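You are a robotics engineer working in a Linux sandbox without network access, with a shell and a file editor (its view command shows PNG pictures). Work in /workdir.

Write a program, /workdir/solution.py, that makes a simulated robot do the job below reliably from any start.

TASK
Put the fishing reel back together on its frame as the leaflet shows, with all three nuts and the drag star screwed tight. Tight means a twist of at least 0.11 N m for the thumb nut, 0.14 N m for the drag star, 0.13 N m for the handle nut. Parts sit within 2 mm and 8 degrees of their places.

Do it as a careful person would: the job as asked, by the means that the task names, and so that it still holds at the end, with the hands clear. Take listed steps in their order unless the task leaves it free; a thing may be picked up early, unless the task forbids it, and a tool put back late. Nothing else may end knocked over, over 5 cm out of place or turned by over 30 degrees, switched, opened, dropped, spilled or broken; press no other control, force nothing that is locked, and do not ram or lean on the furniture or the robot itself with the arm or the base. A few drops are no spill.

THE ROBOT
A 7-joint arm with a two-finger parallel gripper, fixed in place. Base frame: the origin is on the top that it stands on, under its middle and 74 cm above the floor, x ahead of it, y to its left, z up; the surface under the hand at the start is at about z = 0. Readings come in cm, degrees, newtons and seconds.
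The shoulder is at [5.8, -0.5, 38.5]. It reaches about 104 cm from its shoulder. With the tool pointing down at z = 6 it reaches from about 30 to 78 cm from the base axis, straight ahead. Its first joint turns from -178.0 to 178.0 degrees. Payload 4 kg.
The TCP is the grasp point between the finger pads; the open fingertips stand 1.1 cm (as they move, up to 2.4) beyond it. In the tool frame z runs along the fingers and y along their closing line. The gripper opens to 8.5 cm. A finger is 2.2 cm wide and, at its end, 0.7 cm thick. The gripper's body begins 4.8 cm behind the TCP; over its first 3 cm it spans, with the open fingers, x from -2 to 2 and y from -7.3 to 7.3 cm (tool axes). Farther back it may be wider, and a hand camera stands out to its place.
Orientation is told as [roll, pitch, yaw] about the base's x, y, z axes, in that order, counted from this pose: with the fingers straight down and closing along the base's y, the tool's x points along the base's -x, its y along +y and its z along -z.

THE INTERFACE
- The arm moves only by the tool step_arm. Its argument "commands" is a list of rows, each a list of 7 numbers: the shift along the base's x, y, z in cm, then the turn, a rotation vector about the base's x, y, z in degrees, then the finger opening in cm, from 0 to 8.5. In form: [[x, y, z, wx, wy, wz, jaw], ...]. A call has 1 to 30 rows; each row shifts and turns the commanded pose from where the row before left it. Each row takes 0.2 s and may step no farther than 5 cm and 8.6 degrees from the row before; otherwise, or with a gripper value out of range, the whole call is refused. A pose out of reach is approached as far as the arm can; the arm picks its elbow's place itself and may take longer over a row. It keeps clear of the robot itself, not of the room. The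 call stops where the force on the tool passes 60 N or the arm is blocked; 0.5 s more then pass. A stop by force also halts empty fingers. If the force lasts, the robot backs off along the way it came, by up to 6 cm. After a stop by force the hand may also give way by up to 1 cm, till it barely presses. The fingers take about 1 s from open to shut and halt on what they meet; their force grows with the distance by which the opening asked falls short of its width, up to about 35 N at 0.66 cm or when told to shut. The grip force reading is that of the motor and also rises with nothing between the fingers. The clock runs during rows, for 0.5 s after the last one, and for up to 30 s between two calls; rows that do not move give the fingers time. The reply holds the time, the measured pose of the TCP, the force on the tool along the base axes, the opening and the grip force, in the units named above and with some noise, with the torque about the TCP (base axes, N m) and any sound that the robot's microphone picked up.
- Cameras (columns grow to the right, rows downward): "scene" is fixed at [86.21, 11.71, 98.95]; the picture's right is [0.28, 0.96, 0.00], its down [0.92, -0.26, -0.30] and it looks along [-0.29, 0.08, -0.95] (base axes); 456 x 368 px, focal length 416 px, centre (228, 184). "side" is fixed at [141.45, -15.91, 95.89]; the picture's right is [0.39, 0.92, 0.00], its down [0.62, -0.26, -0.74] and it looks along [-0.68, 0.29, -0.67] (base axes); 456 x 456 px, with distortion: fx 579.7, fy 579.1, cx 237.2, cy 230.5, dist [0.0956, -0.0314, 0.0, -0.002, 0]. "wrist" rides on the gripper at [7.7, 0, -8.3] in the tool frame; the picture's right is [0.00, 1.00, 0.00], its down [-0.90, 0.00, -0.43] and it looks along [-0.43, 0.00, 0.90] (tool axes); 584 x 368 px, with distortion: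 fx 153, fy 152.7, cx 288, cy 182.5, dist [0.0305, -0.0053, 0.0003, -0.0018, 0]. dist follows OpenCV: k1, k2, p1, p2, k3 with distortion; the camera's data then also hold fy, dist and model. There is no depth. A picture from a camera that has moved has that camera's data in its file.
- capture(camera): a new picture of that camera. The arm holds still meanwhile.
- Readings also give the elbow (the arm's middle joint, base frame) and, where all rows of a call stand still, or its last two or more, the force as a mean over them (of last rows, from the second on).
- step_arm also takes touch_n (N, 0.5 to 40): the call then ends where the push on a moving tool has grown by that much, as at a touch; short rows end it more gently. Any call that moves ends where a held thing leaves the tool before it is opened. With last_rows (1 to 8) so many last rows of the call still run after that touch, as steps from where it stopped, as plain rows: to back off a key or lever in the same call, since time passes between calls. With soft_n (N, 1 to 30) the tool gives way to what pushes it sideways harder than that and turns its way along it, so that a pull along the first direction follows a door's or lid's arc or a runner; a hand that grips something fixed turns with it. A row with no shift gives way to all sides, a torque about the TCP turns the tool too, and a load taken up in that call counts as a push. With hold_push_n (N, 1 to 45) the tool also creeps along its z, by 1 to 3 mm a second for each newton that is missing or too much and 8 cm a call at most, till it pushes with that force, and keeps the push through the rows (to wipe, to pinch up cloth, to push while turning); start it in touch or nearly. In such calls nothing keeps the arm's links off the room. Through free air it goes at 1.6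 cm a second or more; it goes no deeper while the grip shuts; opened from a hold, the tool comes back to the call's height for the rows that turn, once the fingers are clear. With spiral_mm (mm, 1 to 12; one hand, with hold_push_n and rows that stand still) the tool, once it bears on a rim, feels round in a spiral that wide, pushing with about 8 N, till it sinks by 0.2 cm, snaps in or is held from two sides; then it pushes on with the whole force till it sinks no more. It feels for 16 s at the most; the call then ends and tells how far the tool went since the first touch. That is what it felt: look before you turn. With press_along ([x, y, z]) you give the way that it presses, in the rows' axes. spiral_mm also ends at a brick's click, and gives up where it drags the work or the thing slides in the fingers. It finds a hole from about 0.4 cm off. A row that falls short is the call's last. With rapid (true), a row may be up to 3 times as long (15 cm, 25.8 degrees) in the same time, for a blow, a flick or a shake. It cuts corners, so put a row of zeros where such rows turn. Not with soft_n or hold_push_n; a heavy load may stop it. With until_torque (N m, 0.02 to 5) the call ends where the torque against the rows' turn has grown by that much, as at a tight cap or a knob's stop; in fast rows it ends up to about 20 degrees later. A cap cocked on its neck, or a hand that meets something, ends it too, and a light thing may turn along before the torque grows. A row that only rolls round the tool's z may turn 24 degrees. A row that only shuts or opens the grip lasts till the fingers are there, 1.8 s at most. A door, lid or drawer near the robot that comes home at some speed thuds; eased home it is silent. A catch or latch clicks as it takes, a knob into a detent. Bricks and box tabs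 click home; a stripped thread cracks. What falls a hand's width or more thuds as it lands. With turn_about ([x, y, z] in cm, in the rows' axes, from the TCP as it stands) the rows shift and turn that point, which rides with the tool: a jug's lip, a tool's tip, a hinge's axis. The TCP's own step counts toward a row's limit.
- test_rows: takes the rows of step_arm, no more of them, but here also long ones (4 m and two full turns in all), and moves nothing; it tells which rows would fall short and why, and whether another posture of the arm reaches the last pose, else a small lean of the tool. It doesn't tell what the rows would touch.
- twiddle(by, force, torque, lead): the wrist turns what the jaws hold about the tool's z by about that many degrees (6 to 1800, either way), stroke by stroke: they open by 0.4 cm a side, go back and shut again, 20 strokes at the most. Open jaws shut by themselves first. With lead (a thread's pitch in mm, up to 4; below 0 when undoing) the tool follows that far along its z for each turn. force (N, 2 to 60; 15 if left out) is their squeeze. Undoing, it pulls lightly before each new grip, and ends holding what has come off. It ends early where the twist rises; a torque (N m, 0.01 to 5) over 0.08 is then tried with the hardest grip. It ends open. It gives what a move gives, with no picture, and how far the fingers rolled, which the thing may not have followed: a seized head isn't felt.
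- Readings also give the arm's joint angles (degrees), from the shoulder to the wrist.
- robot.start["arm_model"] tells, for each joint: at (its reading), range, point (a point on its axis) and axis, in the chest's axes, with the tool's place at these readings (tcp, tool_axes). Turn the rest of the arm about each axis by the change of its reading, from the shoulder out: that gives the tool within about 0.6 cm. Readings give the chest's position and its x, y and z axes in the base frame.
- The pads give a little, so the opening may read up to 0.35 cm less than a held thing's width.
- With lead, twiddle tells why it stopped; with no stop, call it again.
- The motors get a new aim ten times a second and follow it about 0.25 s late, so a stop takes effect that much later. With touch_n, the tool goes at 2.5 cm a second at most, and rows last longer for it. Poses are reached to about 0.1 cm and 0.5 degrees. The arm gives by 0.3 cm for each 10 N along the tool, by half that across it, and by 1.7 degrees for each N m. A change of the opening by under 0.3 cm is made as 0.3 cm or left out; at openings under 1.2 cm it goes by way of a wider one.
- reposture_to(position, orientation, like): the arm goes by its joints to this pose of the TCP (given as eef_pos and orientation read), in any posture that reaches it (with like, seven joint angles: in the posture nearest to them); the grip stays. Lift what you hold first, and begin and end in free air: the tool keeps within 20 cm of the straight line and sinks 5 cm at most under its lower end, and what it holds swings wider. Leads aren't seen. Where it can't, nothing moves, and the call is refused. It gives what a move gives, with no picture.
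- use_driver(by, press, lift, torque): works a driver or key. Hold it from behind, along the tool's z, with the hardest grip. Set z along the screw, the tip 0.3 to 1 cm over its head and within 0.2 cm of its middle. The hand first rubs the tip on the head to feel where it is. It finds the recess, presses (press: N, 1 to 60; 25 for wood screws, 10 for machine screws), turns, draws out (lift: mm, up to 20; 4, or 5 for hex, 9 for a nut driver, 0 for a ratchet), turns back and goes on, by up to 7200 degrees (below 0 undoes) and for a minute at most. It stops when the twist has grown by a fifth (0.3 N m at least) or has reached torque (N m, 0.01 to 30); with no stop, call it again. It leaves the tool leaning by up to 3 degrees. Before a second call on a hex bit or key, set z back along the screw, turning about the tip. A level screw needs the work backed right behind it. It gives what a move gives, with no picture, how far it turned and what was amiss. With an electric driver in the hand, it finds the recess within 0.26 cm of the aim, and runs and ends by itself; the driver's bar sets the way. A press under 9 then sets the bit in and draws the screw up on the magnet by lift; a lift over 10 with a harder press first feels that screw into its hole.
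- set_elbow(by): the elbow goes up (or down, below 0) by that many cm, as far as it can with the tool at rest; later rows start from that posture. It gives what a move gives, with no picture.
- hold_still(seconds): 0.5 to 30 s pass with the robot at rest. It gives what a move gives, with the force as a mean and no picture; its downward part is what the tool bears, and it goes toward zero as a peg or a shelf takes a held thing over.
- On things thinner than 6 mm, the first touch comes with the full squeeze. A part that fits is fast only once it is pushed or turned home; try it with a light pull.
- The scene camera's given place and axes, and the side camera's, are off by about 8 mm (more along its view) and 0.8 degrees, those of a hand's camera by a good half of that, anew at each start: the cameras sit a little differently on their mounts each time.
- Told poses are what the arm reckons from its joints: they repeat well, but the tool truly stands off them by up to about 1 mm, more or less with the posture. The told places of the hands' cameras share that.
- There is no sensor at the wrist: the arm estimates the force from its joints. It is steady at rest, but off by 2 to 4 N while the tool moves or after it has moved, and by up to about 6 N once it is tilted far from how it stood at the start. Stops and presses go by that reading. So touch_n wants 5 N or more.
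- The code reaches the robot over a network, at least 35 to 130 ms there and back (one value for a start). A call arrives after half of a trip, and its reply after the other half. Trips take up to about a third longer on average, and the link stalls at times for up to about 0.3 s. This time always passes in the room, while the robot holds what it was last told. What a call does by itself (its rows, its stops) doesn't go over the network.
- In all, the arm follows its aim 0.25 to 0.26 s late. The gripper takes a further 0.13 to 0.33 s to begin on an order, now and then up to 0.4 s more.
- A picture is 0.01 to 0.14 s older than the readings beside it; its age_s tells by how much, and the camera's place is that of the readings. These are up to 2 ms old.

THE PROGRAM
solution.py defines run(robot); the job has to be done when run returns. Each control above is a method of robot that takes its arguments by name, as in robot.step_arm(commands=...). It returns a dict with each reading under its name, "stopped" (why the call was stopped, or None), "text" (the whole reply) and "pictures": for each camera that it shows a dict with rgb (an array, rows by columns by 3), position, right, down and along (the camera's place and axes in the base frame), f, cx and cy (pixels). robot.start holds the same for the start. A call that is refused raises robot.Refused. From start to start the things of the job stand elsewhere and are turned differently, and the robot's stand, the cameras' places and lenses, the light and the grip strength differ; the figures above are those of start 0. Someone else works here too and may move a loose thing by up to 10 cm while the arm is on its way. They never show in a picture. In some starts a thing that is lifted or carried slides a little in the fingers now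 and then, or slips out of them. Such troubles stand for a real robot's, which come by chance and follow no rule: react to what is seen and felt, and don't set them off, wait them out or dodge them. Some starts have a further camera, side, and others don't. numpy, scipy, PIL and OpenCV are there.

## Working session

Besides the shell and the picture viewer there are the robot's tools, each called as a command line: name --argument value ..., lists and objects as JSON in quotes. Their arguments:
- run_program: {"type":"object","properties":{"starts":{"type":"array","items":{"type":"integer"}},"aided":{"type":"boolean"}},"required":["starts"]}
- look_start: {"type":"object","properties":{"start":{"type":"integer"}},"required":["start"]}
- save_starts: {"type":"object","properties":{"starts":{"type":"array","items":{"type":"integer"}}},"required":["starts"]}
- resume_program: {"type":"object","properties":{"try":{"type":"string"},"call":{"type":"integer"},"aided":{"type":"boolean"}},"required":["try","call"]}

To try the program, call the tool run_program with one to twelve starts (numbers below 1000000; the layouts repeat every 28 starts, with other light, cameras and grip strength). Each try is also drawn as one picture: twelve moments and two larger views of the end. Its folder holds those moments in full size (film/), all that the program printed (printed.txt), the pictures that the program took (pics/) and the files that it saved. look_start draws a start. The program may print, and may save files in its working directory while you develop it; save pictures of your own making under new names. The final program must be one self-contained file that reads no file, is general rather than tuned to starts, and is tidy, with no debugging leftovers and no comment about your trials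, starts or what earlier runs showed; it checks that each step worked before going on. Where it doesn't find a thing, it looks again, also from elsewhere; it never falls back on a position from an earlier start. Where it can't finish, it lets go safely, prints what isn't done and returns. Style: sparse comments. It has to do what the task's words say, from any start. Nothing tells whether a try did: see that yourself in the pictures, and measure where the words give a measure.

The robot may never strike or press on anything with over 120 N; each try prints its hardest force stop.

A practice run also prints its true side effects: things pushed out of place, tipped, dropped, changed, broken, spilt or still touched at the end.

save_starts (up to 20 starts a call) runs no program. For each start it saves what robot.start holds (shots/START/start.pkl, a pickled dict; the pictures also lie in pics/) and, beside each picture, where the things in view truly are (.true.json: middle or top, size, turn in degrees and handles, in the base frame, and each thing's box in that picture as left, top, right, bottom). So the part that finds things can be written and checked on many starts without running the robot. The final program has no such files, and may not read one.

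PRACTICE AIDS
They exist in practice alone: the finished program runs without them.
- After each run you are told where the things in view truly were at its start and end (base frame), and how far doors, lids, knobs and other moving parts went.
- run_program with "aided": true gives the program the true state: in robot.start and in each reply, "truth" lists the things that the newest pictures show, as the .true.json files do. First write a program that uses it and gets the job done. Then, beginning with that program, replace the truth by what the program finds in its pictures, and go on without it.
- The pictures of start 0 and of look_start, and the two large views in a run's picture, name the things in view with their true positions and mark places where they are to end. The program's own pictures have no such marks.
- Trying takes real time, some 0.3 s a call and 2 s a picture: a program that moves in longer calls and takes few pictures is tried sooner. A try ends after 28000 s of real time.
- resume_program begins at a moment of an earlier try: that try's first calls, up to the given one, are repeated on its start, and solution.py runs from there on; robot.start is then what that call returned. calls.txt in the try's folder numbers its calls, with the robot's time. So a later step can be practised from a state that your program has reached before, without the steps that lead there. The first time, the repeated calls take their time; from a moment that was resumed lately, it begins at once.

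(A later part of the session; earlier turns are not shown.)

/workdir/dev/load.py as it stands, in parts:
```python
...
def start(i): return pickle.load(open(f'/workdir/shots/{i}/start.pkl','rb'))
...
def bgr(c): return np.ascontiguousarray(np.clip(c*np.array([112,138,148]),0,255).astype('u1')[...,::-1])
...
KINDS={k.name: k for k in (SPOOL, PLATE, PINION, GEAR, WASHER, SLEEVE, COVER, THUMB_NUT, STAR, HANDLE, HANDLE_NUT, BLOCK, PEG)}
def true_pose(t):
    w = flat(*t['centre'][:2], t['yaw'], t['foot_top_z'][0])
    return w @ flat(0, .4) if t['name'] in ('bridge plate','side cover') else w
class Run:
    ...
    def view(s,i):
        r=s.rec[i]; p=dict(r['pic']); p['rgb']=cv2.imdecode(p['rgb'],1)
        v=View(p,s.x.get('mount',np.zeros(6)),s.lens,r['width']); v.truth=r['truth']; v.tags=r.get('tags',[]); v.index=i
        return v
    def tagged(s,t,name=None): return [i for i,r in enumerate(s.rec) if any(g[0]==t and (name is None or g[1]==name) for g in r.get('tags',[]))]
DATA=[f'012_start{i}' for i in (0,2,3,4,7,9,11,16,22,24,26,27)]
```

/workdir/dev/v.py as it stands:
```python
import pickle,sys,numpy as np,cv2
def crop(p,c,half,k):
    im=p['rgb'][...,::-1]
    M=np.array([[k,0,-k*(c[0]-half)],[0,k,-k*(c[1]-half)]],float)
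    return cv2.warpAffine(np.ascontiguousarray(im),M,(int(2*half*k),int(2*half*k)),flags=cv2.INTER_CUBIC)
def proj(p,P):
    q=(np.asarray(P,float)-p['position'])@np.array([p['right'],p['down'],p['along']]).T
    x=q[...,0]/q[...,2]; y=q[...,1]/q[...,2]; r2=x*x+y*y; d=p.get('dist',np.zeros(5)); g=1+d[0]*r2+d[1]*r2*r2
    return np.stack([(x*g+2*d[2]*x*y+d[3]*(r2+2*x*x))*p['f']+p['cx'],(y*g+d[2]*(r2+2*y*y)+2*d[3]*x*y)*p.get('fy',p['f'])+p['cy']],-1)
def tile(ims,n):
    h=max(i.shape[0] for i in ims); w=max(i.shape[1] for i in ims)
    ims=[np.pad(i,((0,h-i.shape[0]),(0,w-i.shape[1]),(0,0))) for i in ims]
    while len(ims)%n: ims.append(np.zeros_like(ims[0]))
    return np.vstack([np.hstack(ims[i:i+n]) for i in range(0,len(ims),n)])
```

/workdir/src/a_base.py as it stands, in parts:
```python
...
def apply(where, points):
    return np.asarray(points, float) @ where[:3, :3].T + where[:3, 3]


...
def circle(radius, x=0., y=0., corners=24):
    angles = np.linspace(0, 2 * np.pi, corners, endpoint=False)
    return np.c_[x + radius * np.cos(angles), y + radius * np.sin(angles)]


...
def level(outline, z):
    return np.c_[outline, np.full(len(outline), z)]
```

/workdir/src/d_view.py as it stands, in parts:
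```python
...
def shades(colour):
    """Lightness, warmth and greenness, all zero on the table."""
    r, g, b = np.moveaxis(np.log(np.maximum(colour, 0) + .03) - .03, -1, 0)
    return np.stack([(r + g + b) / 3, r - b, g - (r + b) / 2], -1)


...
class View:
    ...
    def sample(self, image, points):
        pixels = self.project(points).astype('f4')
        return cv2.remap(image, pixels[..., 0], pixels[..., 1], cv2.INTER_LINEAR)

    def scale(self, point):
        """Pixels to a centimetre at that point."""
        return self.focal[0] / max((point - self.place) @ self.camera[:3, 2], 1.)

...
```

```bash
cd /workdir; cat src/e_fit.py src/g_job.py
```

```text
FINE = 4
BLUR = .85
CONTRAST = (np.eye(3) - .55 / 3).astype('f4')      # shadows change lightness, so colour counts for more
SLIDES = [(1, 0, 0, 0, 0, 0), (0, 1, 0, 0, 0, 0)]
TURN = [(0, 0, 0, 0, 0, 1)]


def coverage(view, kind, where, window, blur=BLUR):
    """For each pixel of the window, the share of the ground and of each colour's end and side faces."""
    low, size = window
    pixels = ((view.project(apply(where, kind.ends)) - low + .5) * FINE - .5) * 16
    pixels = np.clip(pixels, -2e5, 2e5).round().astype('i4')
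    eye, faces = apply(inverse(where), view.place)[2], []
    for solid in kind.solids:
        count, label = len(solid.outline), 1 + 2 * kind.colours.index(solid.colour)
        both, pixels = pixels[:2 * count], pixels[2 * count:]
        nearness = -abs(eye - np.clip(eye, solid.bottom, solid.top))
        if not solid.hole:
            faces.append((nearness, 0, label + 1, cv2.convexHull(both)))
        if nearness:
            faces.append((nearness, 1 + solid.hole, label, both[count:] if eye > solid.top else both[:count]))
    labels = np.zeros(size[::-1] * FINE, 'u1')
    for _, _, label, outline in sorted(faces, key=lambda face: face[:2]):
        cv2.fillConvexPoly(labels, outline, label, shift=4)
    shares = [cv2.resize(cv2.compare(labels, label, cv2.CMP_EQ), tuple(size), interpolation=cv2.INTER_AREA)
              for label in range(len(kind.palette))]
    return cv2.GaussianBlur(np.dstack(shares).astype('f4') / 255, (0, 0), blur)


def nudged(where, move):
    """The pose shifted and turned in its own axes."""
    return where @ pose(move[:3], spin(move[3:]))


class Patch:
    """The pixels of a view on and round a thing, with the colours that explain them best."""

    def __init__(self, view, kind, where, usable=None, ring=2.5, blur=BLUR):
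        self.view, self.kind, self.where, self.blur = view, kind, where, blur
        outline = view.project(apply(where, kind.ends))
        bounds = np.array(view.colour.shape[1::-1])
        low = np.clip(np.floor(outline.min(0) - ring - 3), 0, bounds - 2).astype(int)
        high = np.clip(np.ceil(outline.max(0) + ring + 3), low + 2, bounds).astype(int)
        self.window = low, high - low
        crop = np.s_[low[1]:high[1], low[0]:high[0]]
        shares = coverage(view, kind, where, self.window, blur)
        outside = cv2.distanceTransform((shares[..., 0] > .5).astype('u1'), cv2.DIST_L2, 3)
        weights = np.clip(ring + 1 - outside, 0, 1) * (view.clear if usable is None else usable)[crop]
        self.chosen = weights > 0
        self.weights, self.shares = weights[self.chosen], shares[self.chosen]
        self.pixels = view.colour[crop][self.chosen]
        area = cv2.contourArea(cv2.convexHull(outline.astype('f4')))
        self.seen = (self.weights @ (1 - self.shares[:, 0])) / max((1 - shares[..., 0]).sum(), 1.)
        self.seen *= min(1., cv2.contourArea(cv2.convexHull(np.clip(outline, 0, bounds).astype('f4'))) / max(area, 1.))
        self.trust = self.weights
        for _ in range(3):
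            weighted = self.shares.T * self.trust
            self.palette = np.linalg.solve(weighted @ self.shares + .5 * np.eye(len(kind.palette)),
                                           weighted @ self.pixels + .5 * kind.palette)
            self.error = (self.pixels - self.shares @ self.palette) @ CONTRAST
            self.trust = self.weights / (1 + (self.error ** 2).sum(1) / .15 ** 2)

    def slopes(self, moves):
        """How the pixels change with each move, and the moves scaled to about a third of a pixel."""
        step = .3 / self.view.scale(self.where[:3, 3])
        sizes = np.array([step if any(move[:3]) else np.degrees(step / self.kind.radius) for move in moves])
        change = [np.subtract(*[coverage(self.view, self.kind, nudged(self.where, np.multiply(move, size * way)),
                                         self.window, self.blur)[self.chosen] for way in (1, -1)])
                  @ self.palette @ CONTRAST / (2 * size) for move, size in zip(moves, sizes)]
        return np.array(change)


def fit(views, kind, where, moves=None, blurs=(BLUR,) * 5, masks=None, **options):
    """Moves the thing's pose till its drawing agrees with the views."""
    moves = moves or SLIDES + TURN * bool(kind.symmetry)
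    for blur in blurs:
        normal, pull = 1e-3 * np.eye(len(moves)), np.zeros(len(moves))
        for view, mask in zip(views, masks or [None] * len(views)):
            patch = Patch(view, kind, where, mask, blur=blur, **options)
            slopes = patch.slopes(moves)
            normal += np.einsum('apc,p,bpc->ab', slopes, patch.trust, slopes)
            pull += np.einsum('apc,p,pc->a', slopes, patch.trust, patch.error)
        move = 1.4 * np.linalg.solve(normal, pull) @ moves
        length = np.linalg.norm(move[:3]) + np.radians(np.linalg.norm(move[3:])) * kind.radius
        where = nudged(where, move * min(1, .4 / max(length, 1e-9)))
        if length < .004 and blur == blurs[-1]:
            break
    return where


def misfit(view, kind, where):
    """The mean disagreement of the picture with the thing in its usual colours, from zero to one."""
    patch = Patch(view, kind, where)
    gaps = ((shades(patch.pixels) - shades(patch.shares @ kind.palette)) / (.5, .25, .12)) ** 2
    return 1 - patch.weights @ np.exp(-.5 * gaps.sum(1)) / max(patch.weights.sum(), 1.)


def calibrate(views, frame):
    """The hand camera's mounting error and the frame's pose, from the marks on the frame."""
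    mount, sightings = np.zeros(6), []
    guesses = [fit([view], FRAME, frame, blurs=(2.5, 2.5, 2, 1.5, 1.2, 1, 1, 1)) for view in views]
    place = np.r_[frame[:2, 3], heading(frame[:3, 0])]

    def errors(values):
        return np.concatenate([view.correct(values[:6]).project(apply(flat(*values[6:]), mark)) - pixel
                               for view, mark, pixel in sightings] + [values[:6] * .02])

    for _ in range(2):
        sightings.clear()
        for (view, guess), (kind, mark) in itertools.product(zip(views, guesses), MARKS):
            start = guess @ pose(mark)
            found = fit([view], kind, start, blurs=(1.3,) + (BLUR,) * 5, ring=2)
            if apart(found, start) < .4 and Patch(view, kind, found).seen > .9:
                sightings.append((view, mark, view.project(found[:3, 3])))
        if len(sightings) < 3 * len(views):
            raise Trouble('too few marks of the frame were seen')
        result = least_squares(errors, np.r_[mount, place], loss='cauchy', f_scale=.3)
        mount, place = result.x[:6], result.x[6:]
        guesses = [flat(*place)] * len(views)
        spread = np.median(abs(errors(result.x)))
    if spread > .4:
        raise Trouble('the marks of the frame do not agree')
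    frame = min((flat(*place[:2], place[2] + half) for half in (0, 180)),
                key=lambda where: sum(misfit(view, FRAME, where) for view in views))
    return mount, frame, spread, len(sightings)


def spot_leaflet(views, frame):
    """The pose of the leaflet: paper within its sheet's outline and none just outside of it."""
    def border(inset):
        across, up = np.linspace(inset - 21, 21 - inset, 15), np.linspace(inset, 30 - inset, 11)
        return np.vstack([sheet_points(across, up[[0, -1], None]), sheet_points(across[[0, -1], None], up)])

    papers = [(likeness(shades(view.colour), PAPER, (.45, .13, .06)) - .3) * view.clear for view in views]
    points = np.vstack([border(.5), sheet_points(np.linspace(-18, 18, 9)[:, None], np.linspace(3, 27, 6)), border(-.7)])
    signs = np.r_[np.ones(len(points) - len(border(0))), -np.ones(len(border(0)))]

    def best(xs, ys, yaws):
        offsets = np.array(list(itertools.product(xs, ys, [0])), float)[:, None]
        scores = [sum(view.sample(paper, apply(frame, points @ rz(yaw).T + offsets)) @ signs
                      for view, paper in zip(views, papers)) for yaw in yaws]
        yaw, offset = np.unravel_index(np.argmax(scores), np.shape(scores))
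        return *offsets[offset, 0, :2], yaws[yaw], np.max(scores) / len(views)

    x, y, yaw, _ = best(np.arange(-24, 25, 2), np.arange(16, 48, 1.5), np.arange(-45, 46, 5))
    x, y, yaw, score = best(*[middle + np.arange(-5, 6) * step for middle, step in ((x, .4), (y, .3), (yaw, 1))])
    return frame @ flat(x, y, yaw), score

# ---------------------------------------------------------------- the job

@dataclass(eq=False)
class Thing:
    kind: Kind
    pose: np.ndarray = None

    @property
    def cloud(self):
        return apply(self.pose, self.kind.cloud)


@dataclass
class Grasp:
    tool: np.ndarray
    opening: float
    width: float
    upright: bool

    def back(self, by):
        return self.tool @ pose((0, 0, -by))


class Bench:
    """The robot with what it knows of the table."""

    def __init__(self, robot):
        self.robot, self.arm = robot, Arm(robot)
        self.lens = inverse(self.arm.tool) @ View(robot.start['pictures']['wrist']).told
        self.mount = np.zeros(6)
        self.frame = self.leaflet = None
        self.things = []

    def picture(self):
        picture = self.robot.capture(camera='wrist')['pictures']['wrist']
        return View(picture, self.mount, self.lens, self.arm.width)

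    def obstacles(self, *without):
        clouds = [STAND] + [thing.cloud for thing in self.things if thing.pose is not None and thing not in without]
        clouds += [apply(where, cloud) for where, cloud in ((self.frame, FRAME.cloud), (self.leaflet, LEAFLET))
                   if where is not None]
        return np.vstack(clouds)

    def travel(self, goal, *without):
        self.arm.obstacles = self.obstacles(*without)
        self.arm.travel(goal)

    def viewpoint(self, target, height, side=None):
        """A tool pose that has the camera as nearly over the target as the arm can bring it."""
        self.arm.obstacles = self.obstacles()
        bearing, options = self.arm.bearing(target), []
        side = bearing if side is None else side
        for turn, tilt, pull in itertools.product(range(-180, 180, 30), range(-30, 46, 15), range(-24, 25, 4)):
            axes = pointing(side + turn, tilt)
            eye = target + rz(bearing) @ (pull, 0, height)
            x, y, z = (target - eye) @ axes
            if -.6 * z < x < .12 * z and abs(y) < .8 * z:
                options.append((abs(pull) + abs(tilt) / 6 + abs(turn) / 45, pose(eye - axes @ CAMERA, axes)))
        for _, tool in sorted(options, key=lambda option: option[0]):
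            if self.arm.free(tool, 2.5):
                return tool
        raise Trouble('no place to look from')

    def look(self, target, height, side=None):
        self.travel(self.viewpoint(np.asarray(target, float), height, side))
        return self.picture()

    def find_frame(self):
        """Finds the frame and the leaflet, and corrects the hand camera's mounting on the way."""
        self.arm.floor = 27.5
        self.arm.move(raised(self.arm.aim, max(0, 33 - self.arm.aim[2, 3])))
        spots = [spot_frame(View(picture), (35, 10), 70) for picture in self.robot.start['pictures'].values()]
        targets = [where[:3, 3] for score, where in sorted(spots, key=lambda spot: -spot[0]) if score > .05]
        targets += [self.arm.shoulder * (1, 1, 0) + rz(bearing) @ (50, 0, 0) for bearing in (30, -10, 70, -50)]
        for target in targets:
            score, frame = spot_frame(self.look(target, 42), target, 35)
            if score > .12:
                break
        else:
            raise Trouble('the frame was not found')
        views = [self.look(frame[:3, 3], 42)]
        self.frame, self.arm.floor = spot_frame(views[0], frame[:3, 3], 16)[1], 10.
        middle, bearing = self.frame[:3, 3], self.arm.bearing(self.frame[:3, 3])
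        for turn, height, ahead in ((90, 27, -4), (150, 16.5, 0), (75, 16.5, -5), (0, 16.5, 0),
                                    (-75, 16.5, -5), (-150, 16.5, 0), (-90, 27, 4)):
            self.travel(pose(middle + rz(bearing + turn) @ (ahead, 0, height), pointing(bearing + turn)))
            views.append(self.picture())
        self.mount, self.frame, spread, count = calibrate(views[1:], self.frame)
        views = [view.correct(self.mount) for view in views]
        self.leaflet, score = spot_leaflet(views, self.frame)
        log('calibrated', self.mount, self.frame[:2, 3], heading(self.frame[:3, 0]), spread, count, 'leaflet', self.leaflet[:2, 3], heading(self.leaflet[:3, 0]), score)
        return views

    def grasps(self, thing):
        """The ways to take hold of a thing that stands upright, the best first."""
        grip, options = thing.kind.grip, []
        point = apply(thing.pose, grip.place)
        point[2] = max(point[2], .07)
        bearing = self.arm.bearing(point)
        sides = heading(thing.pose[:3, 0]) + np.arange(0, 360, grip.period) if grip.period else bearing + np.arange(0, 360, 10)
        for side, tilt, gap in itertools.product(sides, range(-50, 61, 10), (.55, .3)):
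            axes = pointing(side, tilt)
            corner = point - rz(side)[:, 0] * np.sign(tilt) * max(0, 1.1 - abs(tilt) / 30)
            tool = pose(corner + axes @ (1.1 * np.sign(tilt), 0, -fingertip(grip.width)), axes)
            cost = abs(tilt) / 10 + 10 * bool(tilt) + abs(wrap(side - bearing)) / 180 + (gap < .5)
            options.append((cost, Grasp(tool, grip.width + 2 * gap, grip.width, not tilt)))
        others, ranked = self.obstacles(thing), []
        for cost, grasp in sorted(options, key=lambda option: option[0]):
            if ranked and cost > min(ranked)[0] + 3:
                break
            path = [grasp.back(by) for by in (0, 1.5, 3, 4.5)]
            if all(self.arm.free(tool, 0, opening=grasp.opening, obstacles=others) for tool in path[::3]):
                room = min(self.arm.clearance(tool, grasp.opening, obstacles=others) for tool in path)
                if room > .12 and self.arm.clearance(grasp.tool, grasp.opening, obstacles=thing.cloud) > .05:
                    ranked.append((cost + 6 * max(0, 1 - room) ** 2, len(ranked), grasp))
        return [grasp for *_, grasp in sorted(ranked)]
```

```bash
cd /workdir; cat dev/devtail.py dev/m_data.py dev/load.py
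```

```text
# ======== development harness (not part of the final program)
import pickle as _pk, time as _tm, traceback as _tb
np.set_printoptions(precision=2, suppress=True, linewidth=200)
_LOG = open('log.txt', 'w'); _T0 = _tm.time(); _REC = []; _NOW = [0., 0]; _TRUTH = []
def log(*a):
    print(f'[{_NOW[0]:.0f}s #{_NOW[1]} p{len(_REC)} r{_tm.time()-_T0:.0f}]', *[round(float(x), 3) if isinstance(x, (float, np.floating)) else x for x in a], file=_LOG, flush=True)
def tag(*a):
    if _REC: _REC[-1].setdefault('tags', []).append(a)
_SKIP = ('t:','eef_pos','orientation','force','wrist_torque','gripper_w','grip_force','joint','elbow','chest')
class Proxy:
    def __init__(s, robot):
        s._r = robot; s.start = robot.start; s.Refused = robot.Refused; s.last = robot.start
        _TRUTH[:] = robot.start.get('truth', [])
    def __getattr__(s, name):
        f = getattr(s._r, name)
        def call(**k):
            try: r = f(**k)
            except s._r.Refused as e:
                log('   .', name, 'REFUSED', str(e)[:200]); raise
            _NOW[1] += 1
            if 't' in r: _NOW[0] = r['t']
            if name == 'capture':
                p = dict(r['pictures'][k['camera']]); p['rgb'] = cv2.imencode('.png', p['rgb'])[1]
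                _REC.append(dict(pic=p, truth=r.get('truth'), width=s.last['gripper_width'], call=_NOW[1], joints=s.last['joint angles']))
                _TRUTH[:] = r.get('truth') or []
            elif 'eef_pos' in r:
                s.last = r
                t = [l for l in r['text'].split('\n') if not l.startswith(_SKIP)]
                o = {a: b for a, b in k.items() if a not in ('commands', 'position', 'orientation', 'like')}
                log('   .', name[:4], len(k.get('commands', ())), o or '', 'p', r['eef_pos'], 'o', r['orientation'], 'F', r['force'], 'w', r['gripper_width'], 'g', r['grip_force'], 'q', [round(x) for x in r['joint angles']], t or '')
            return r
        return call
def run(robot):
    try: dev_main(Proxy(robot))
    except Exception:
        log(_tb.format_exc()); print('EXC', _tb.format_exc()[-300:])
    finally:
        _pk.dump(dict(rec=_REC, start={k: v for k, v in robot.start.items()}, extra=globals().get('EXTRA')), open('rec.pkl', 'wb'))

EXTRA = {}
def dev_main(robot):
    b = Bench(robot)
    b.find_frame(); EXTRA.update(mount=b.mount, frame=b.frame, leaflet=b.leaflet, lens=b.lens)
    for x, y in ((-30, 9), (-30, -15), (0, -18), (30, -15), (30, 9), (0, 12)):
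        b.look(apply(b.frame, (x, y, 0)), 30); tag('survey')
    T = []
    for r in [dict(truth=robot.start['truth'])] + _REC:
        for t in r['truth']:
            if not any(u['name'] == t['name'] and np.linalg.norm(np.subtract(u['centre'], t['centre'])) < 1 for u in T): T.append(t)
    K = {k.name: k for k in (SPOOL, PLATE, PINION, GEAR, WASHER, SLEEVE, COVER, THUMB_NUT, STAR, HANDLE, HANDLE_NUT, BLOCK, PEG)}
    for t in T:
        if t['name'] in K:
            w = flat(*t['centre'][:2], t['yaw'], t['foot_top_z'][0])
            if K[t['name']] in (PLATE, COVER): w = w @ flat(0, .4)
            b.things.append(Thing(K[t['name']], w))
    b.arm.floor = 0
    for th in b.things:
        if th.kind.grip:
            try:
                t0 = _tm.time(); g = b.grasps(th); log(th.kind.name, len(g), 'grasps', _tm.time() - t0, th.pose[:3, 3], b.arm.distance(th.pose[:3, 3]))
                if b.arm.jaw < 8: b.arm.grip(8.5)
                b.look(th.pose[:3, 3], 18 + th.kind.face, heading(g[0].tool[:3, 0]) if g else None); tag('look', th.kind.name, th.pose)
                if g:
                    b.arm.grip(g[0].opening); b.travel(g[0].back(4.5)); b.picture(); tag('pre', th.kind.name, th.pose)
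                    b.arm.move(g[0].back(9))
            except Trouble as e: log('TROUBLE', e)
import sys,pickle,json,time,glob,os
for f in sorted(glob.glob('/workdir/src/[a-y]_*.py')): exec(compile(open(f).read(),f,'exec'))
sys.path.insert(0,'/workdir/dev')
from v import tile
np.set_printoptions(precision=3,suppress=True,linewidth=180)
def start(i): return pickle.load(open(f'/workdir/shots/{i}/start.pkl','rb'))
class Fake:
    def __init__(s,i): s.start=start(i)
def tool_of(r): return pose(r['eef_pos'],Rotation.from_euler('xyz',r['orientation'],degrees=True).as_matrix()@TOOL_DOWN)
def bgr(c): return np.ascontiguousarray(np.clip(c*np.array([112,138,148]),0,255).astype('u1')[...,::-1])
def zoom(v,c,half,k,img=None):
    im=bgr(v.colour if img is None else img); M=np.array([[k,0,-k*(c[0]-half)],[0,k,-k*(c[1]-half)]],float)
    return cv2.warpAffine(im,M,(int(2*half*k),int(2*half*k)),flags=cv2.INTER_CUBIC),lambda uv:((uv-(np.array(c)-half))*k)
def poly(im,pts,col=(0,255,0)): cv2.polylines(im,[(np.asarray(pts)*16).round().astype('i4')],True,col,1,cv2.LINE_AA,4)
def log(*a): print(*a)
def tag(*a): pass
KINDS={k.name: k for k in (SPOOL, PLATE, PINION, GEAR, WASHER, SLEEVE, COVER, THUMB_NUT, STAR, HANDLE, HANDLE_NUT, BLOCK, PEG)}
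def true_pose(t):
    w = flat(*t['centre'][:2], t['yaw'], t['foot_top_z'][0])
    return w @ flat(0, .4) if t['name'] in ('bridge plate','side cover') else w
class Run:
        d=pickle.load(open(f'/workdir/runs/{path}/rec.pkl','rb')); s.rec=d['rec']; s.start=d['start']; s.x=d['extra']; s.path=path
        s.lens=inverse(tool_of(s.start))@View(s.start['pictures']['wrist']).told
    def view(s,i):
        r=s.rec[i]; p=dict(r['pic']); p['rgb']=cv2.imdecode(p['rgb'],1)
        v=View(p,s.x.get('mount',np.zeros(6)),s.lens,r['width']); v.truth=r['truth']; v.tags=r.get('tags',[]); v.index=i
        return v
    def tagged(s,t,name=None): return [i for i,r in enumerate(s.rec) if any(g[0]==t and (name is None or g[1]==name) for g in r.get('tags',[]))]
DATA=[f'012_start{i}' for i in (0,2,3,4,7,9,11,16,22,24,26,27)]
```

```bash
cd /workdir; cat dev/v.py; ls runs; ls runs/012_start0; ls runs/012_start0/pics | head -5; python - <<'E'
exec(open('dev/load.py').read())
r=Run(DATA[0])
for t in r.start['truth']: print(t)
print(len(r.rec))
E
```

```text
import pickle,sys,numpy as np,cv2
def crop(p,c,half,k):
    im=p['rgb'][...,::-1]
    M=np.array([[k,0,-k*(c[0]-half)],[0,k,-k*(c[1]-half)]],float)
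    return cv2.warpAffine(np.ascontiguousarray(im),M,(int(2*half*k),int(2*half*k)),flags=cv2.INTER_CUBIC)
def proj(p,P):
    q=(np.asarray(P,float)-p['position'])@np.array([p['right'],p['down'],p['along']]).T
    x=q[...,0]/q[...,2]; y=q[...,1]/q[...,2]; r2=x*x+y*y; d=p.get('dist',np.zeros(5)); g=1+d[0]*r2+d[1]*r2*r2
    return np.stack([(x*g+2*d[2]*x*y+d[3]*(r2+2*x*x))*p['f']+p['cx'],(y*g+d[2]*(r2+2*y*y)+2*d[3]*x*y)*p.get('fy',p['f'])+p['cy']],-1)
def tile(ims,n):
    h=max(i.shape[0] for i in ims); w=max(i.shape[1] for i in ims)
    ims=[np.pad(i,((0,h-i.shape[0]),(0,w-i.shape[1]),(0,0))) for i in ims]
    while len(ims)%n: ims.append(np.zeros_like(ims[0]))
    return np.vstack([np.hstack(ims[i:i+n]) for i in range(0,len(ims),n)])
002_start3
004_start25
005_start13
005_start19
006_start19
007_start19
008_start19
009_start19
010_start19
011_start19
012_start0
012_start11
012_start16
012_start2
012_start22
012_start24
012_start26
012_start27
012_start3
012_start4
012_start7
012_start9
calls.txt
film
film.png
log.txt
pics
printed.txt
rec.pkl
solution.py
000_scene.json
000_scene.png
000_side.json
000_side.png
000_wrist.json
{'name': 'line spool', 'centre': [50.5, 41.7, 4.1], 'size': [5.8, 5.8, 8.1], 'yaw': 149.0, 'tilt': 0, 'foot_top_z': [0.0, 8.1]}
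{'name': 'bridge plate', 'centre': [42.1, -0.6, 3.7], 'size': [8.8, 9.6, 7.3], 'yaw': -93.0, 'tilt': 0, 'foot_top_z': [0.0, 7.3]}
{'name': 'pinion', 'centre': [22.5, 18.6, 0.7], 'size': [1.6, 1.5, 1.4], 'yaw': 43.0, 'tilt': 0, 'foot_top_z': [0.0, 1.4]}
{'name': 'main gear', 'centre': [36.6, 13.0, 0.5], 'size': [3.6, 3.4, 1.0], 'yaw': -36.0, 'tilt': 0, 'foot_top_z': [0.0, 1.0]}
{'name': 'drag washer', 'centre': [28.8, 21.4, 1.7], 'size': [2.8, 2.7, 0.3], 'yaw': 37.0, 'tilt': 0, 'foot_top_z': [1.5, 1.8]}
{'name': 'drag sleeve', 'centre': [51.5, 15.1, 1.4], 'size': [2.8, 2.7, 2.8], 'yaw': -96.0, 'tilt': 0, 'foot_top_z': [0.0, 2.8]}
{'name': 'side cover', 'centre': [68.2, 30.7, 1.9], 'size': [8.8, 9.6, 3.7], 'yaw': -14.0, 'tilt': 0, 'foot_top_z': [0.0, 3.7]}
{'name': 'paddle handle', 'centre': [87.2, 33.7, 1.6], 'size': [11.5, 1.9, 3.1], 'yaw': -126.0, 'tilt': 0, 'foot_top_z': [0.0, 3.1]}
{'name': 'thumb nut', 'centre': [77.4, 40.8, 0.8], 'size': [1.8, 1.7, 1.5], 'yaw': 115.0, 'tilt': 0, 'foot_top_z': [0.0, 1.5]}
{'name': 'thumb nut', 'centre': [59.1, 33.3, 0.8], 'size': [1.8, 1.7, 1.5], 'yaw': -134.0, 'tilt': 0, 'foot_top_z': [0.0, 1.5]}
{'name': 'drag star', 'centre': [78.7, 20.9, 0.5], 'size': [4.6, 4.2, 0.9], 'yaw': -134.0, 'tilt': 0, 'foot_top_z': [0.0, 0.9]}
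{'name': 'handle nut', 'centre': [58.0, 14.3, 0.9], 'size': [2.1, 2.0, 1.8], 'yaw': -89.0, 'tilt': 0, 'foot_top_z': [0.0, 1.8]}
38
```

View /workdir/start0/pics/000_scene.png

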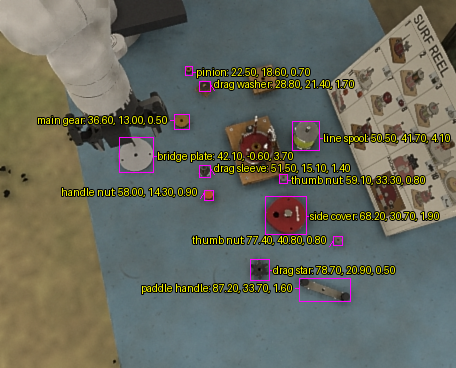

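```bash
cd /workdir; rm -f pics/m.png; python - <<'E'
exec(open('dev/load.py').read())
r=Run(DATA[0])
ims=[bgr(r.view(i).colour) for i in r.tagged('survey')]
cv2.imwrite('pics/m.png',tile(ims,2))
print(r.tagged('survey'))
for i in r.tagged('survey'): print([t['name'] for t in r.rec[i]['truth']])
E
```

```text
[9, 10, 11, 12, 13, 14]
['line spool', 'bridge plate', 'pinion', 'main gear', 'drag washer', 'drag sleeve', 'side cover', 'paddle handle', 'thumb nut', 'thumb nut', 'drag star', 'handle nut', 'spool block', 'washer peg']
['line spool', 'bridge plate', 'pinion', 'main gear', 'drag washer', 'drag sleeve', 'side cover', 'paddle handle', 'thumb nut', 'thumb nut', 'drag star', 'handle nut', 'washer peg', 'spool block']
['line spool', 'bridge plate', 'pinion', 'main gear', 'drag washer', 'drag sleeve', 'side cover', 'paddle handle', 'thumb nut', 'thumb nut', 'drag star', 'handle nut', 'washer peg', 'spool block']
['line spool', 'bridge plate', 'pinion', 'main gear', 'drag washer', 'drag sleeve', 'side cover', 'paddle handle', 'thumb nut', 'thumb nut', 'drag star', 'handle nut']
['line spool', 'bridge plate', 'pinion', 'main gear', 'drag washer', 'drag sleeve', 'side cover', 'paddle handle', 'thumb nut', 'thumb nut', 'drag star', 'handle nut', 'leaflet']
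['line spool', 'bridge plate', 'pinion', 'main gear', 'drag washer', 'drag sleeve', 'side cover', 'paddle handle', 'thumb nut', 'thumb nut', 'drag star', 'handle nut', 'spool block', 'washer peg', 'leaflet']
```

View /workdir/pics/m.png

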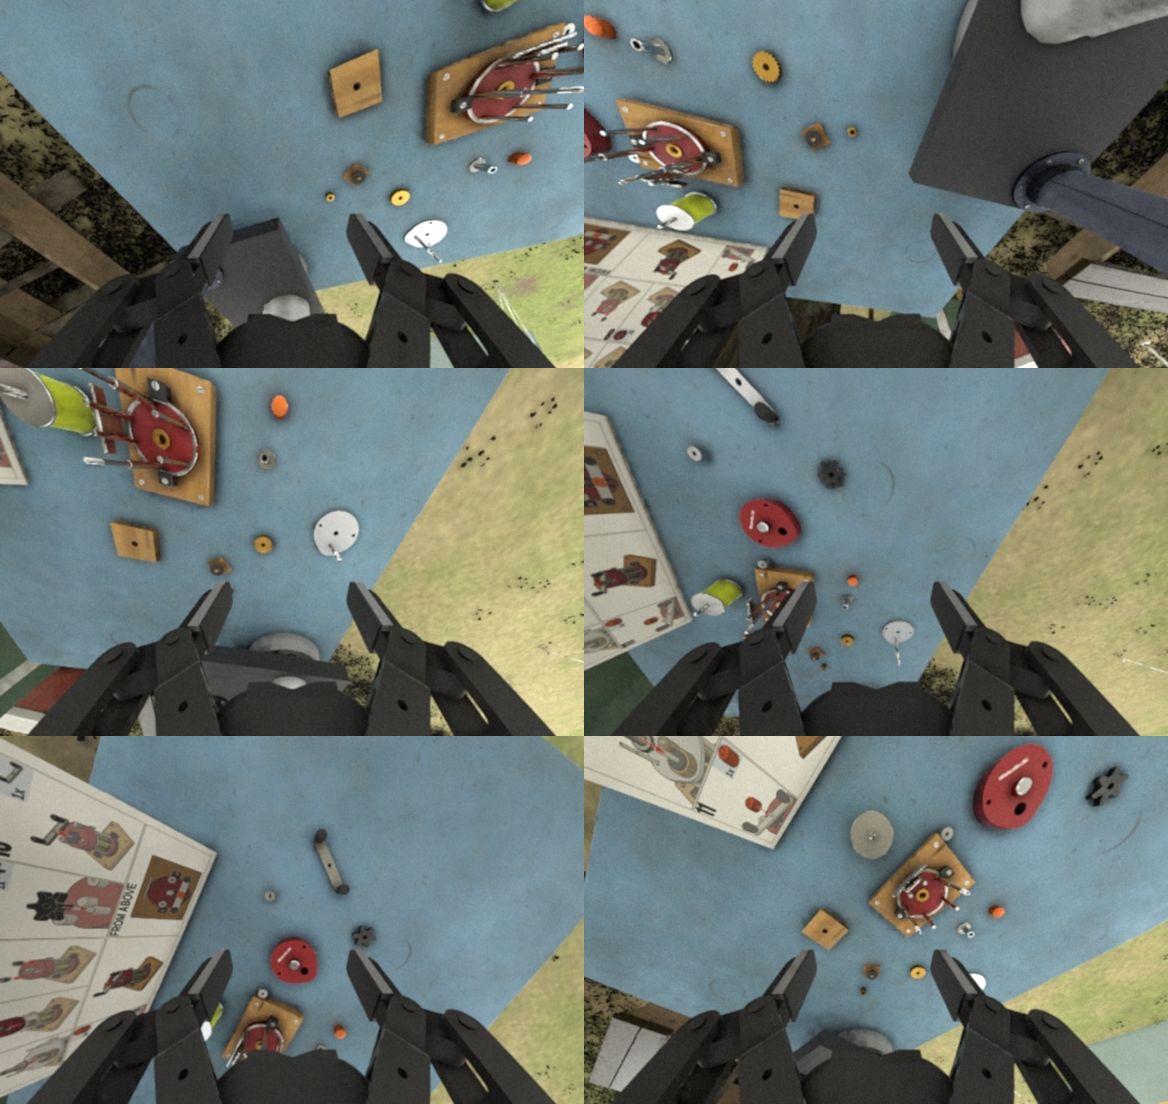

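```bash
cd /workdir; cat > dev/stat1.py <<'E'
exec(open('dev/load.py').read())
probes={'line spool':[('top',level(circle(1.9,corners=10),5.55)),('mid',np.array([[0,0,2.]]))],
'bridge plate':[('top',level(circle(2,0,.8,corners=10),.5))],'pinion':[('top',level(circle(.6,corners=8),1.4))],
'main gear':[('top',level(circle(1.1,corners=8),1.))],'drag washer':[('top',level(circle(.95,corners=8),.3))],
'drag sleeve':[('fl',level(circle(1.05,corners=8),.3)),('top',level(circle(.53,corners=8),2.8))],'side cover':[('top',level(circle(2,0,.8,corners=10),2.4)),('knob',level(circle(.4,corners=4),3.7))],
'thumb nut':[('top',level(circle(.58,corners=8),1.5))],'drag star':[('top',level(circle(.9,corners=8),.9))],
'paddle handle':[('bar',np.array([[x,0,.45] for x in(-2.5,-1.5,1.5,2.5)])),('knob',np.array([[x,0,3.] for x in(-4.85,4.85)]))],'handle nut':[('top',level(circle(.5,corners=8),1.8))],
'spool block':[('top',level(circle(2,corners=8),1.4))],'washer peg':[('top',np.array([[x,y,.8] for x in(-1.55,1.55) for y in(-1.55,1.55)]))]}
S={}
for d in DATA:
    r=Run(d)
    for i in range(2,len(r.rec)):
        v=r.view(i)
        for t in v.truth:
            if t['name'] in probes and t['tilt']<3:
                w=true_pose(t); dv=v.place-w[:3,3]; ang=np.degrees(np.arctan2(np.hypot(*dv[:2]),dv[2]))
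                if v.scale(w[:3,3])<4.2 or ang>45: continue
                for n,p in probes[t['name']]:
                    P=apply(w,p)[None]
                    if v.sample(v.clear,P).min()<1: continue
                    S.setdefault((t['name'],n,ang>18),[]).append(np.median(shades(v.sample(v.colour,P)[0]),0))
                P=apply(w,level(circle(KINDS[t['name']].radius+.6,corners=12),0))[None]
                if v.sample(v.clear,P).min()==1: S.setdefault(('~ring','',ang>18),[]).append(np.median(shades(v.sample(v.colour,P)[0]),0))
for k in sorted(S):
    a=np.array(S[k]); print(k,len(a),*[np.percentile(a[:,c],[5,50,95]).round(2) for c in range(3)])
E
python dev/stat1.py
```

```text
('bridge plate', 'top', np.False_) 25 [0.12 0.24 0.35] [0.28 0.29 0.31] [-0.06 -0.05 -0.04]
('bridge plate', 'top', np.True_) 55 [0.11 0.35 0.54] [0.27 0.29 0.31] [-0.06 -0.06 -0.05]
('drag sleeve', 'fl', np.False_) 29 [-0.37 -0.22 -0.12] [0.35 0.38 0.43] [-0.04 -0.02 -0.02]
('drag sleeve', 'fl', np.True_) 128 [-0.41 -0.07  0.33] [0.24 0.32 0.38] [-0.05 -0.04 -0.02]
('drag sleeve', 'top', np.False_) 29 [-0.42 -0.21 -0.02] [0.27 0.33 0.39] [-0.04 -0.03 -0.01]
('drag sleeve', 'top', np.True_) 123 [-0.36  0.05  0.38] [0.15 0.25 0.32] [-0.05 -0.04 -0.01]
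('drag star', 'top', np.False_) 24 [-0.9  -0.82 -0.73] [0.27 0.3  0.32] [-0.06 -0.05 -0.04]
('drag star', 'top', np.True_) 76 [-0.91 -0.68 -0.39] [0.26 0.3  0.33] [-0.06 -0.05 -0.04]
('drag washer', 'top', np.False_) 21 [-0.75 -0.71 -0.66] [0.29 0.3  0.35] [-0.07 -0.06 -0.06]
('drag washer', 'top', np.True_) 66 [-0.8  -0.73 -0.65] [0.28 0.3  0.38] [-0.07 -0.06 -0.05]
('handle nut', 'top', np.False_) 35 [-0.34 -0.18 -0.07] [1.34 1.59 1.65] [-0.09 -0.05 -0.  ]
('handle nut', 'top', np.True_) 100 [-0.28 -0.14  0.02] [1.08 1.48 1.65] [-0.12 -0.07 -0.01]
('line spool', 'mid', np.False_) 24 [-0.32 -0.15  0.01] [0.34 0.39 0.44] [-0.04 -0.03 -0.01]
('line spool', 'mid', np.True_) 98 [-0.41 -0.08  0.38] [0.3  0.37 1.46] [-0.05 -0.03  0.6 ]
('line spool', 'top', np.False_) 23 [-0.13 -0.03  0.06] [0.37 0.41 0.43] [-0.03 -0.02 -0.02]
('line spool', 'top', np.True_) 76 [-0.08  0.22  0.61] [0.23 0.32 0.39] [-0.06 -0.04 -0.03]
('main gear', 'top', np.False_) 28 [-0.39 -0.31 -0.22] [1.27 1.33 1.38] [0.18 0.2  0.21]
('main gear', 'top', np.True_) 89 [-0.38 -0.1   0.2 ] [1.08 1.27 1.36] [0.17 0.19 0.21]
('paddle handle', 'bar', np.False_) 26 [-0.32 -0.17  0.01] [0.37 0.4  0.43] [-0.04 -0.02 -0.01]
('paddle handle', 'bar', np.True_) 56 [-0.28  0.19  0.47] [0.23 0.34 0.4 ] [-0.06 -0.04 -0.02]
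('paddle handle', 'knob', np.False_) 26 [-0.94 -0.85 -0.78] [0.24 0.28 0.3 ] [-0.08 -0.06 -0.05]
('paddle handle', 'knob', np.True_) 46 [-0.95 -0.83 -0.75] [0.25 0.27 0.3 ] [-0.07 -0.05 -0.04]
('pinion', 'top', np.False_) 36 [-0.49 -0.3  -0.16] [0.79 0.97 1.12] [0.04 0.09 0.14]
('pinion', 'top', np.True_) 101 [-0.52 -0.16  0.18] [0.77 0.94 1.11] [0.05 0.09 0.14]
('side cover', 'knob', np.False_) 25 [-0.24 -0.11  0.14] [0.36 0.4  0.43] [-0.04 -0.02 -0.02]
('side cover', 'knob', np.True_) 72 [-0.22  0.29  0.63] [0.22 0.33 0.41] [-0.06 -0.05 -0.03]
('side cover', 'top', np.False_) 24 [-0.67 -0.59 -0.47] [1.05 1.17 1.26] [-0.55 -0.48 -0.4 ]
('side cover', 'top', np.True_) 59 [-0.63 -0.5  -0.2 ] [0.82 1.05 1.21] [-0.53 -0.44 -0.29]
('spool block', 'top', np.False_) 5 [-0.18 -0.13 -0.09] [0.96 0.98 1.  ] [0.03 0.04 0.05]
('spool block', 'top', np.True_) 96 [-0.21 -0.12 -0.06] [0.92 0.97 1.01] [0.03 0.04 0.05]
('thumb nut', 'top', np.False_) 70 [-0.39 -0.05  0.09] [0.34 0.39 0.43] [-0.04 -0.02 -0.01]
('thumb nut', 'top', np.True_) 189 [-0.25  0.16  0.6 ] [0.23 0.33 0.39] [-0.05 -0.04 -0.02]
('washer peg', 'top', np.False_) 22 [-0.38 -0.28 -0.21] [0.79 0.93 1.  ] [-0.01  0.03  0.04]
('washer peg', 'top', np.True_) 64 [-0.4  -0.31 -0.23] [0.53 0.77 0.97] [-0.02  0.    0.03]
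('~ring', '', np.False_) 349 [-0.49 -0.23 -0.02] [-0.03  0.02  0.62] [-0.02 -0.    0.01]
('~ring', '', np.True_) 1022 [-0.43 -0.22 -0.06] [-0.03  0.03  0.51] [-0.02 -0.    0.01]
```

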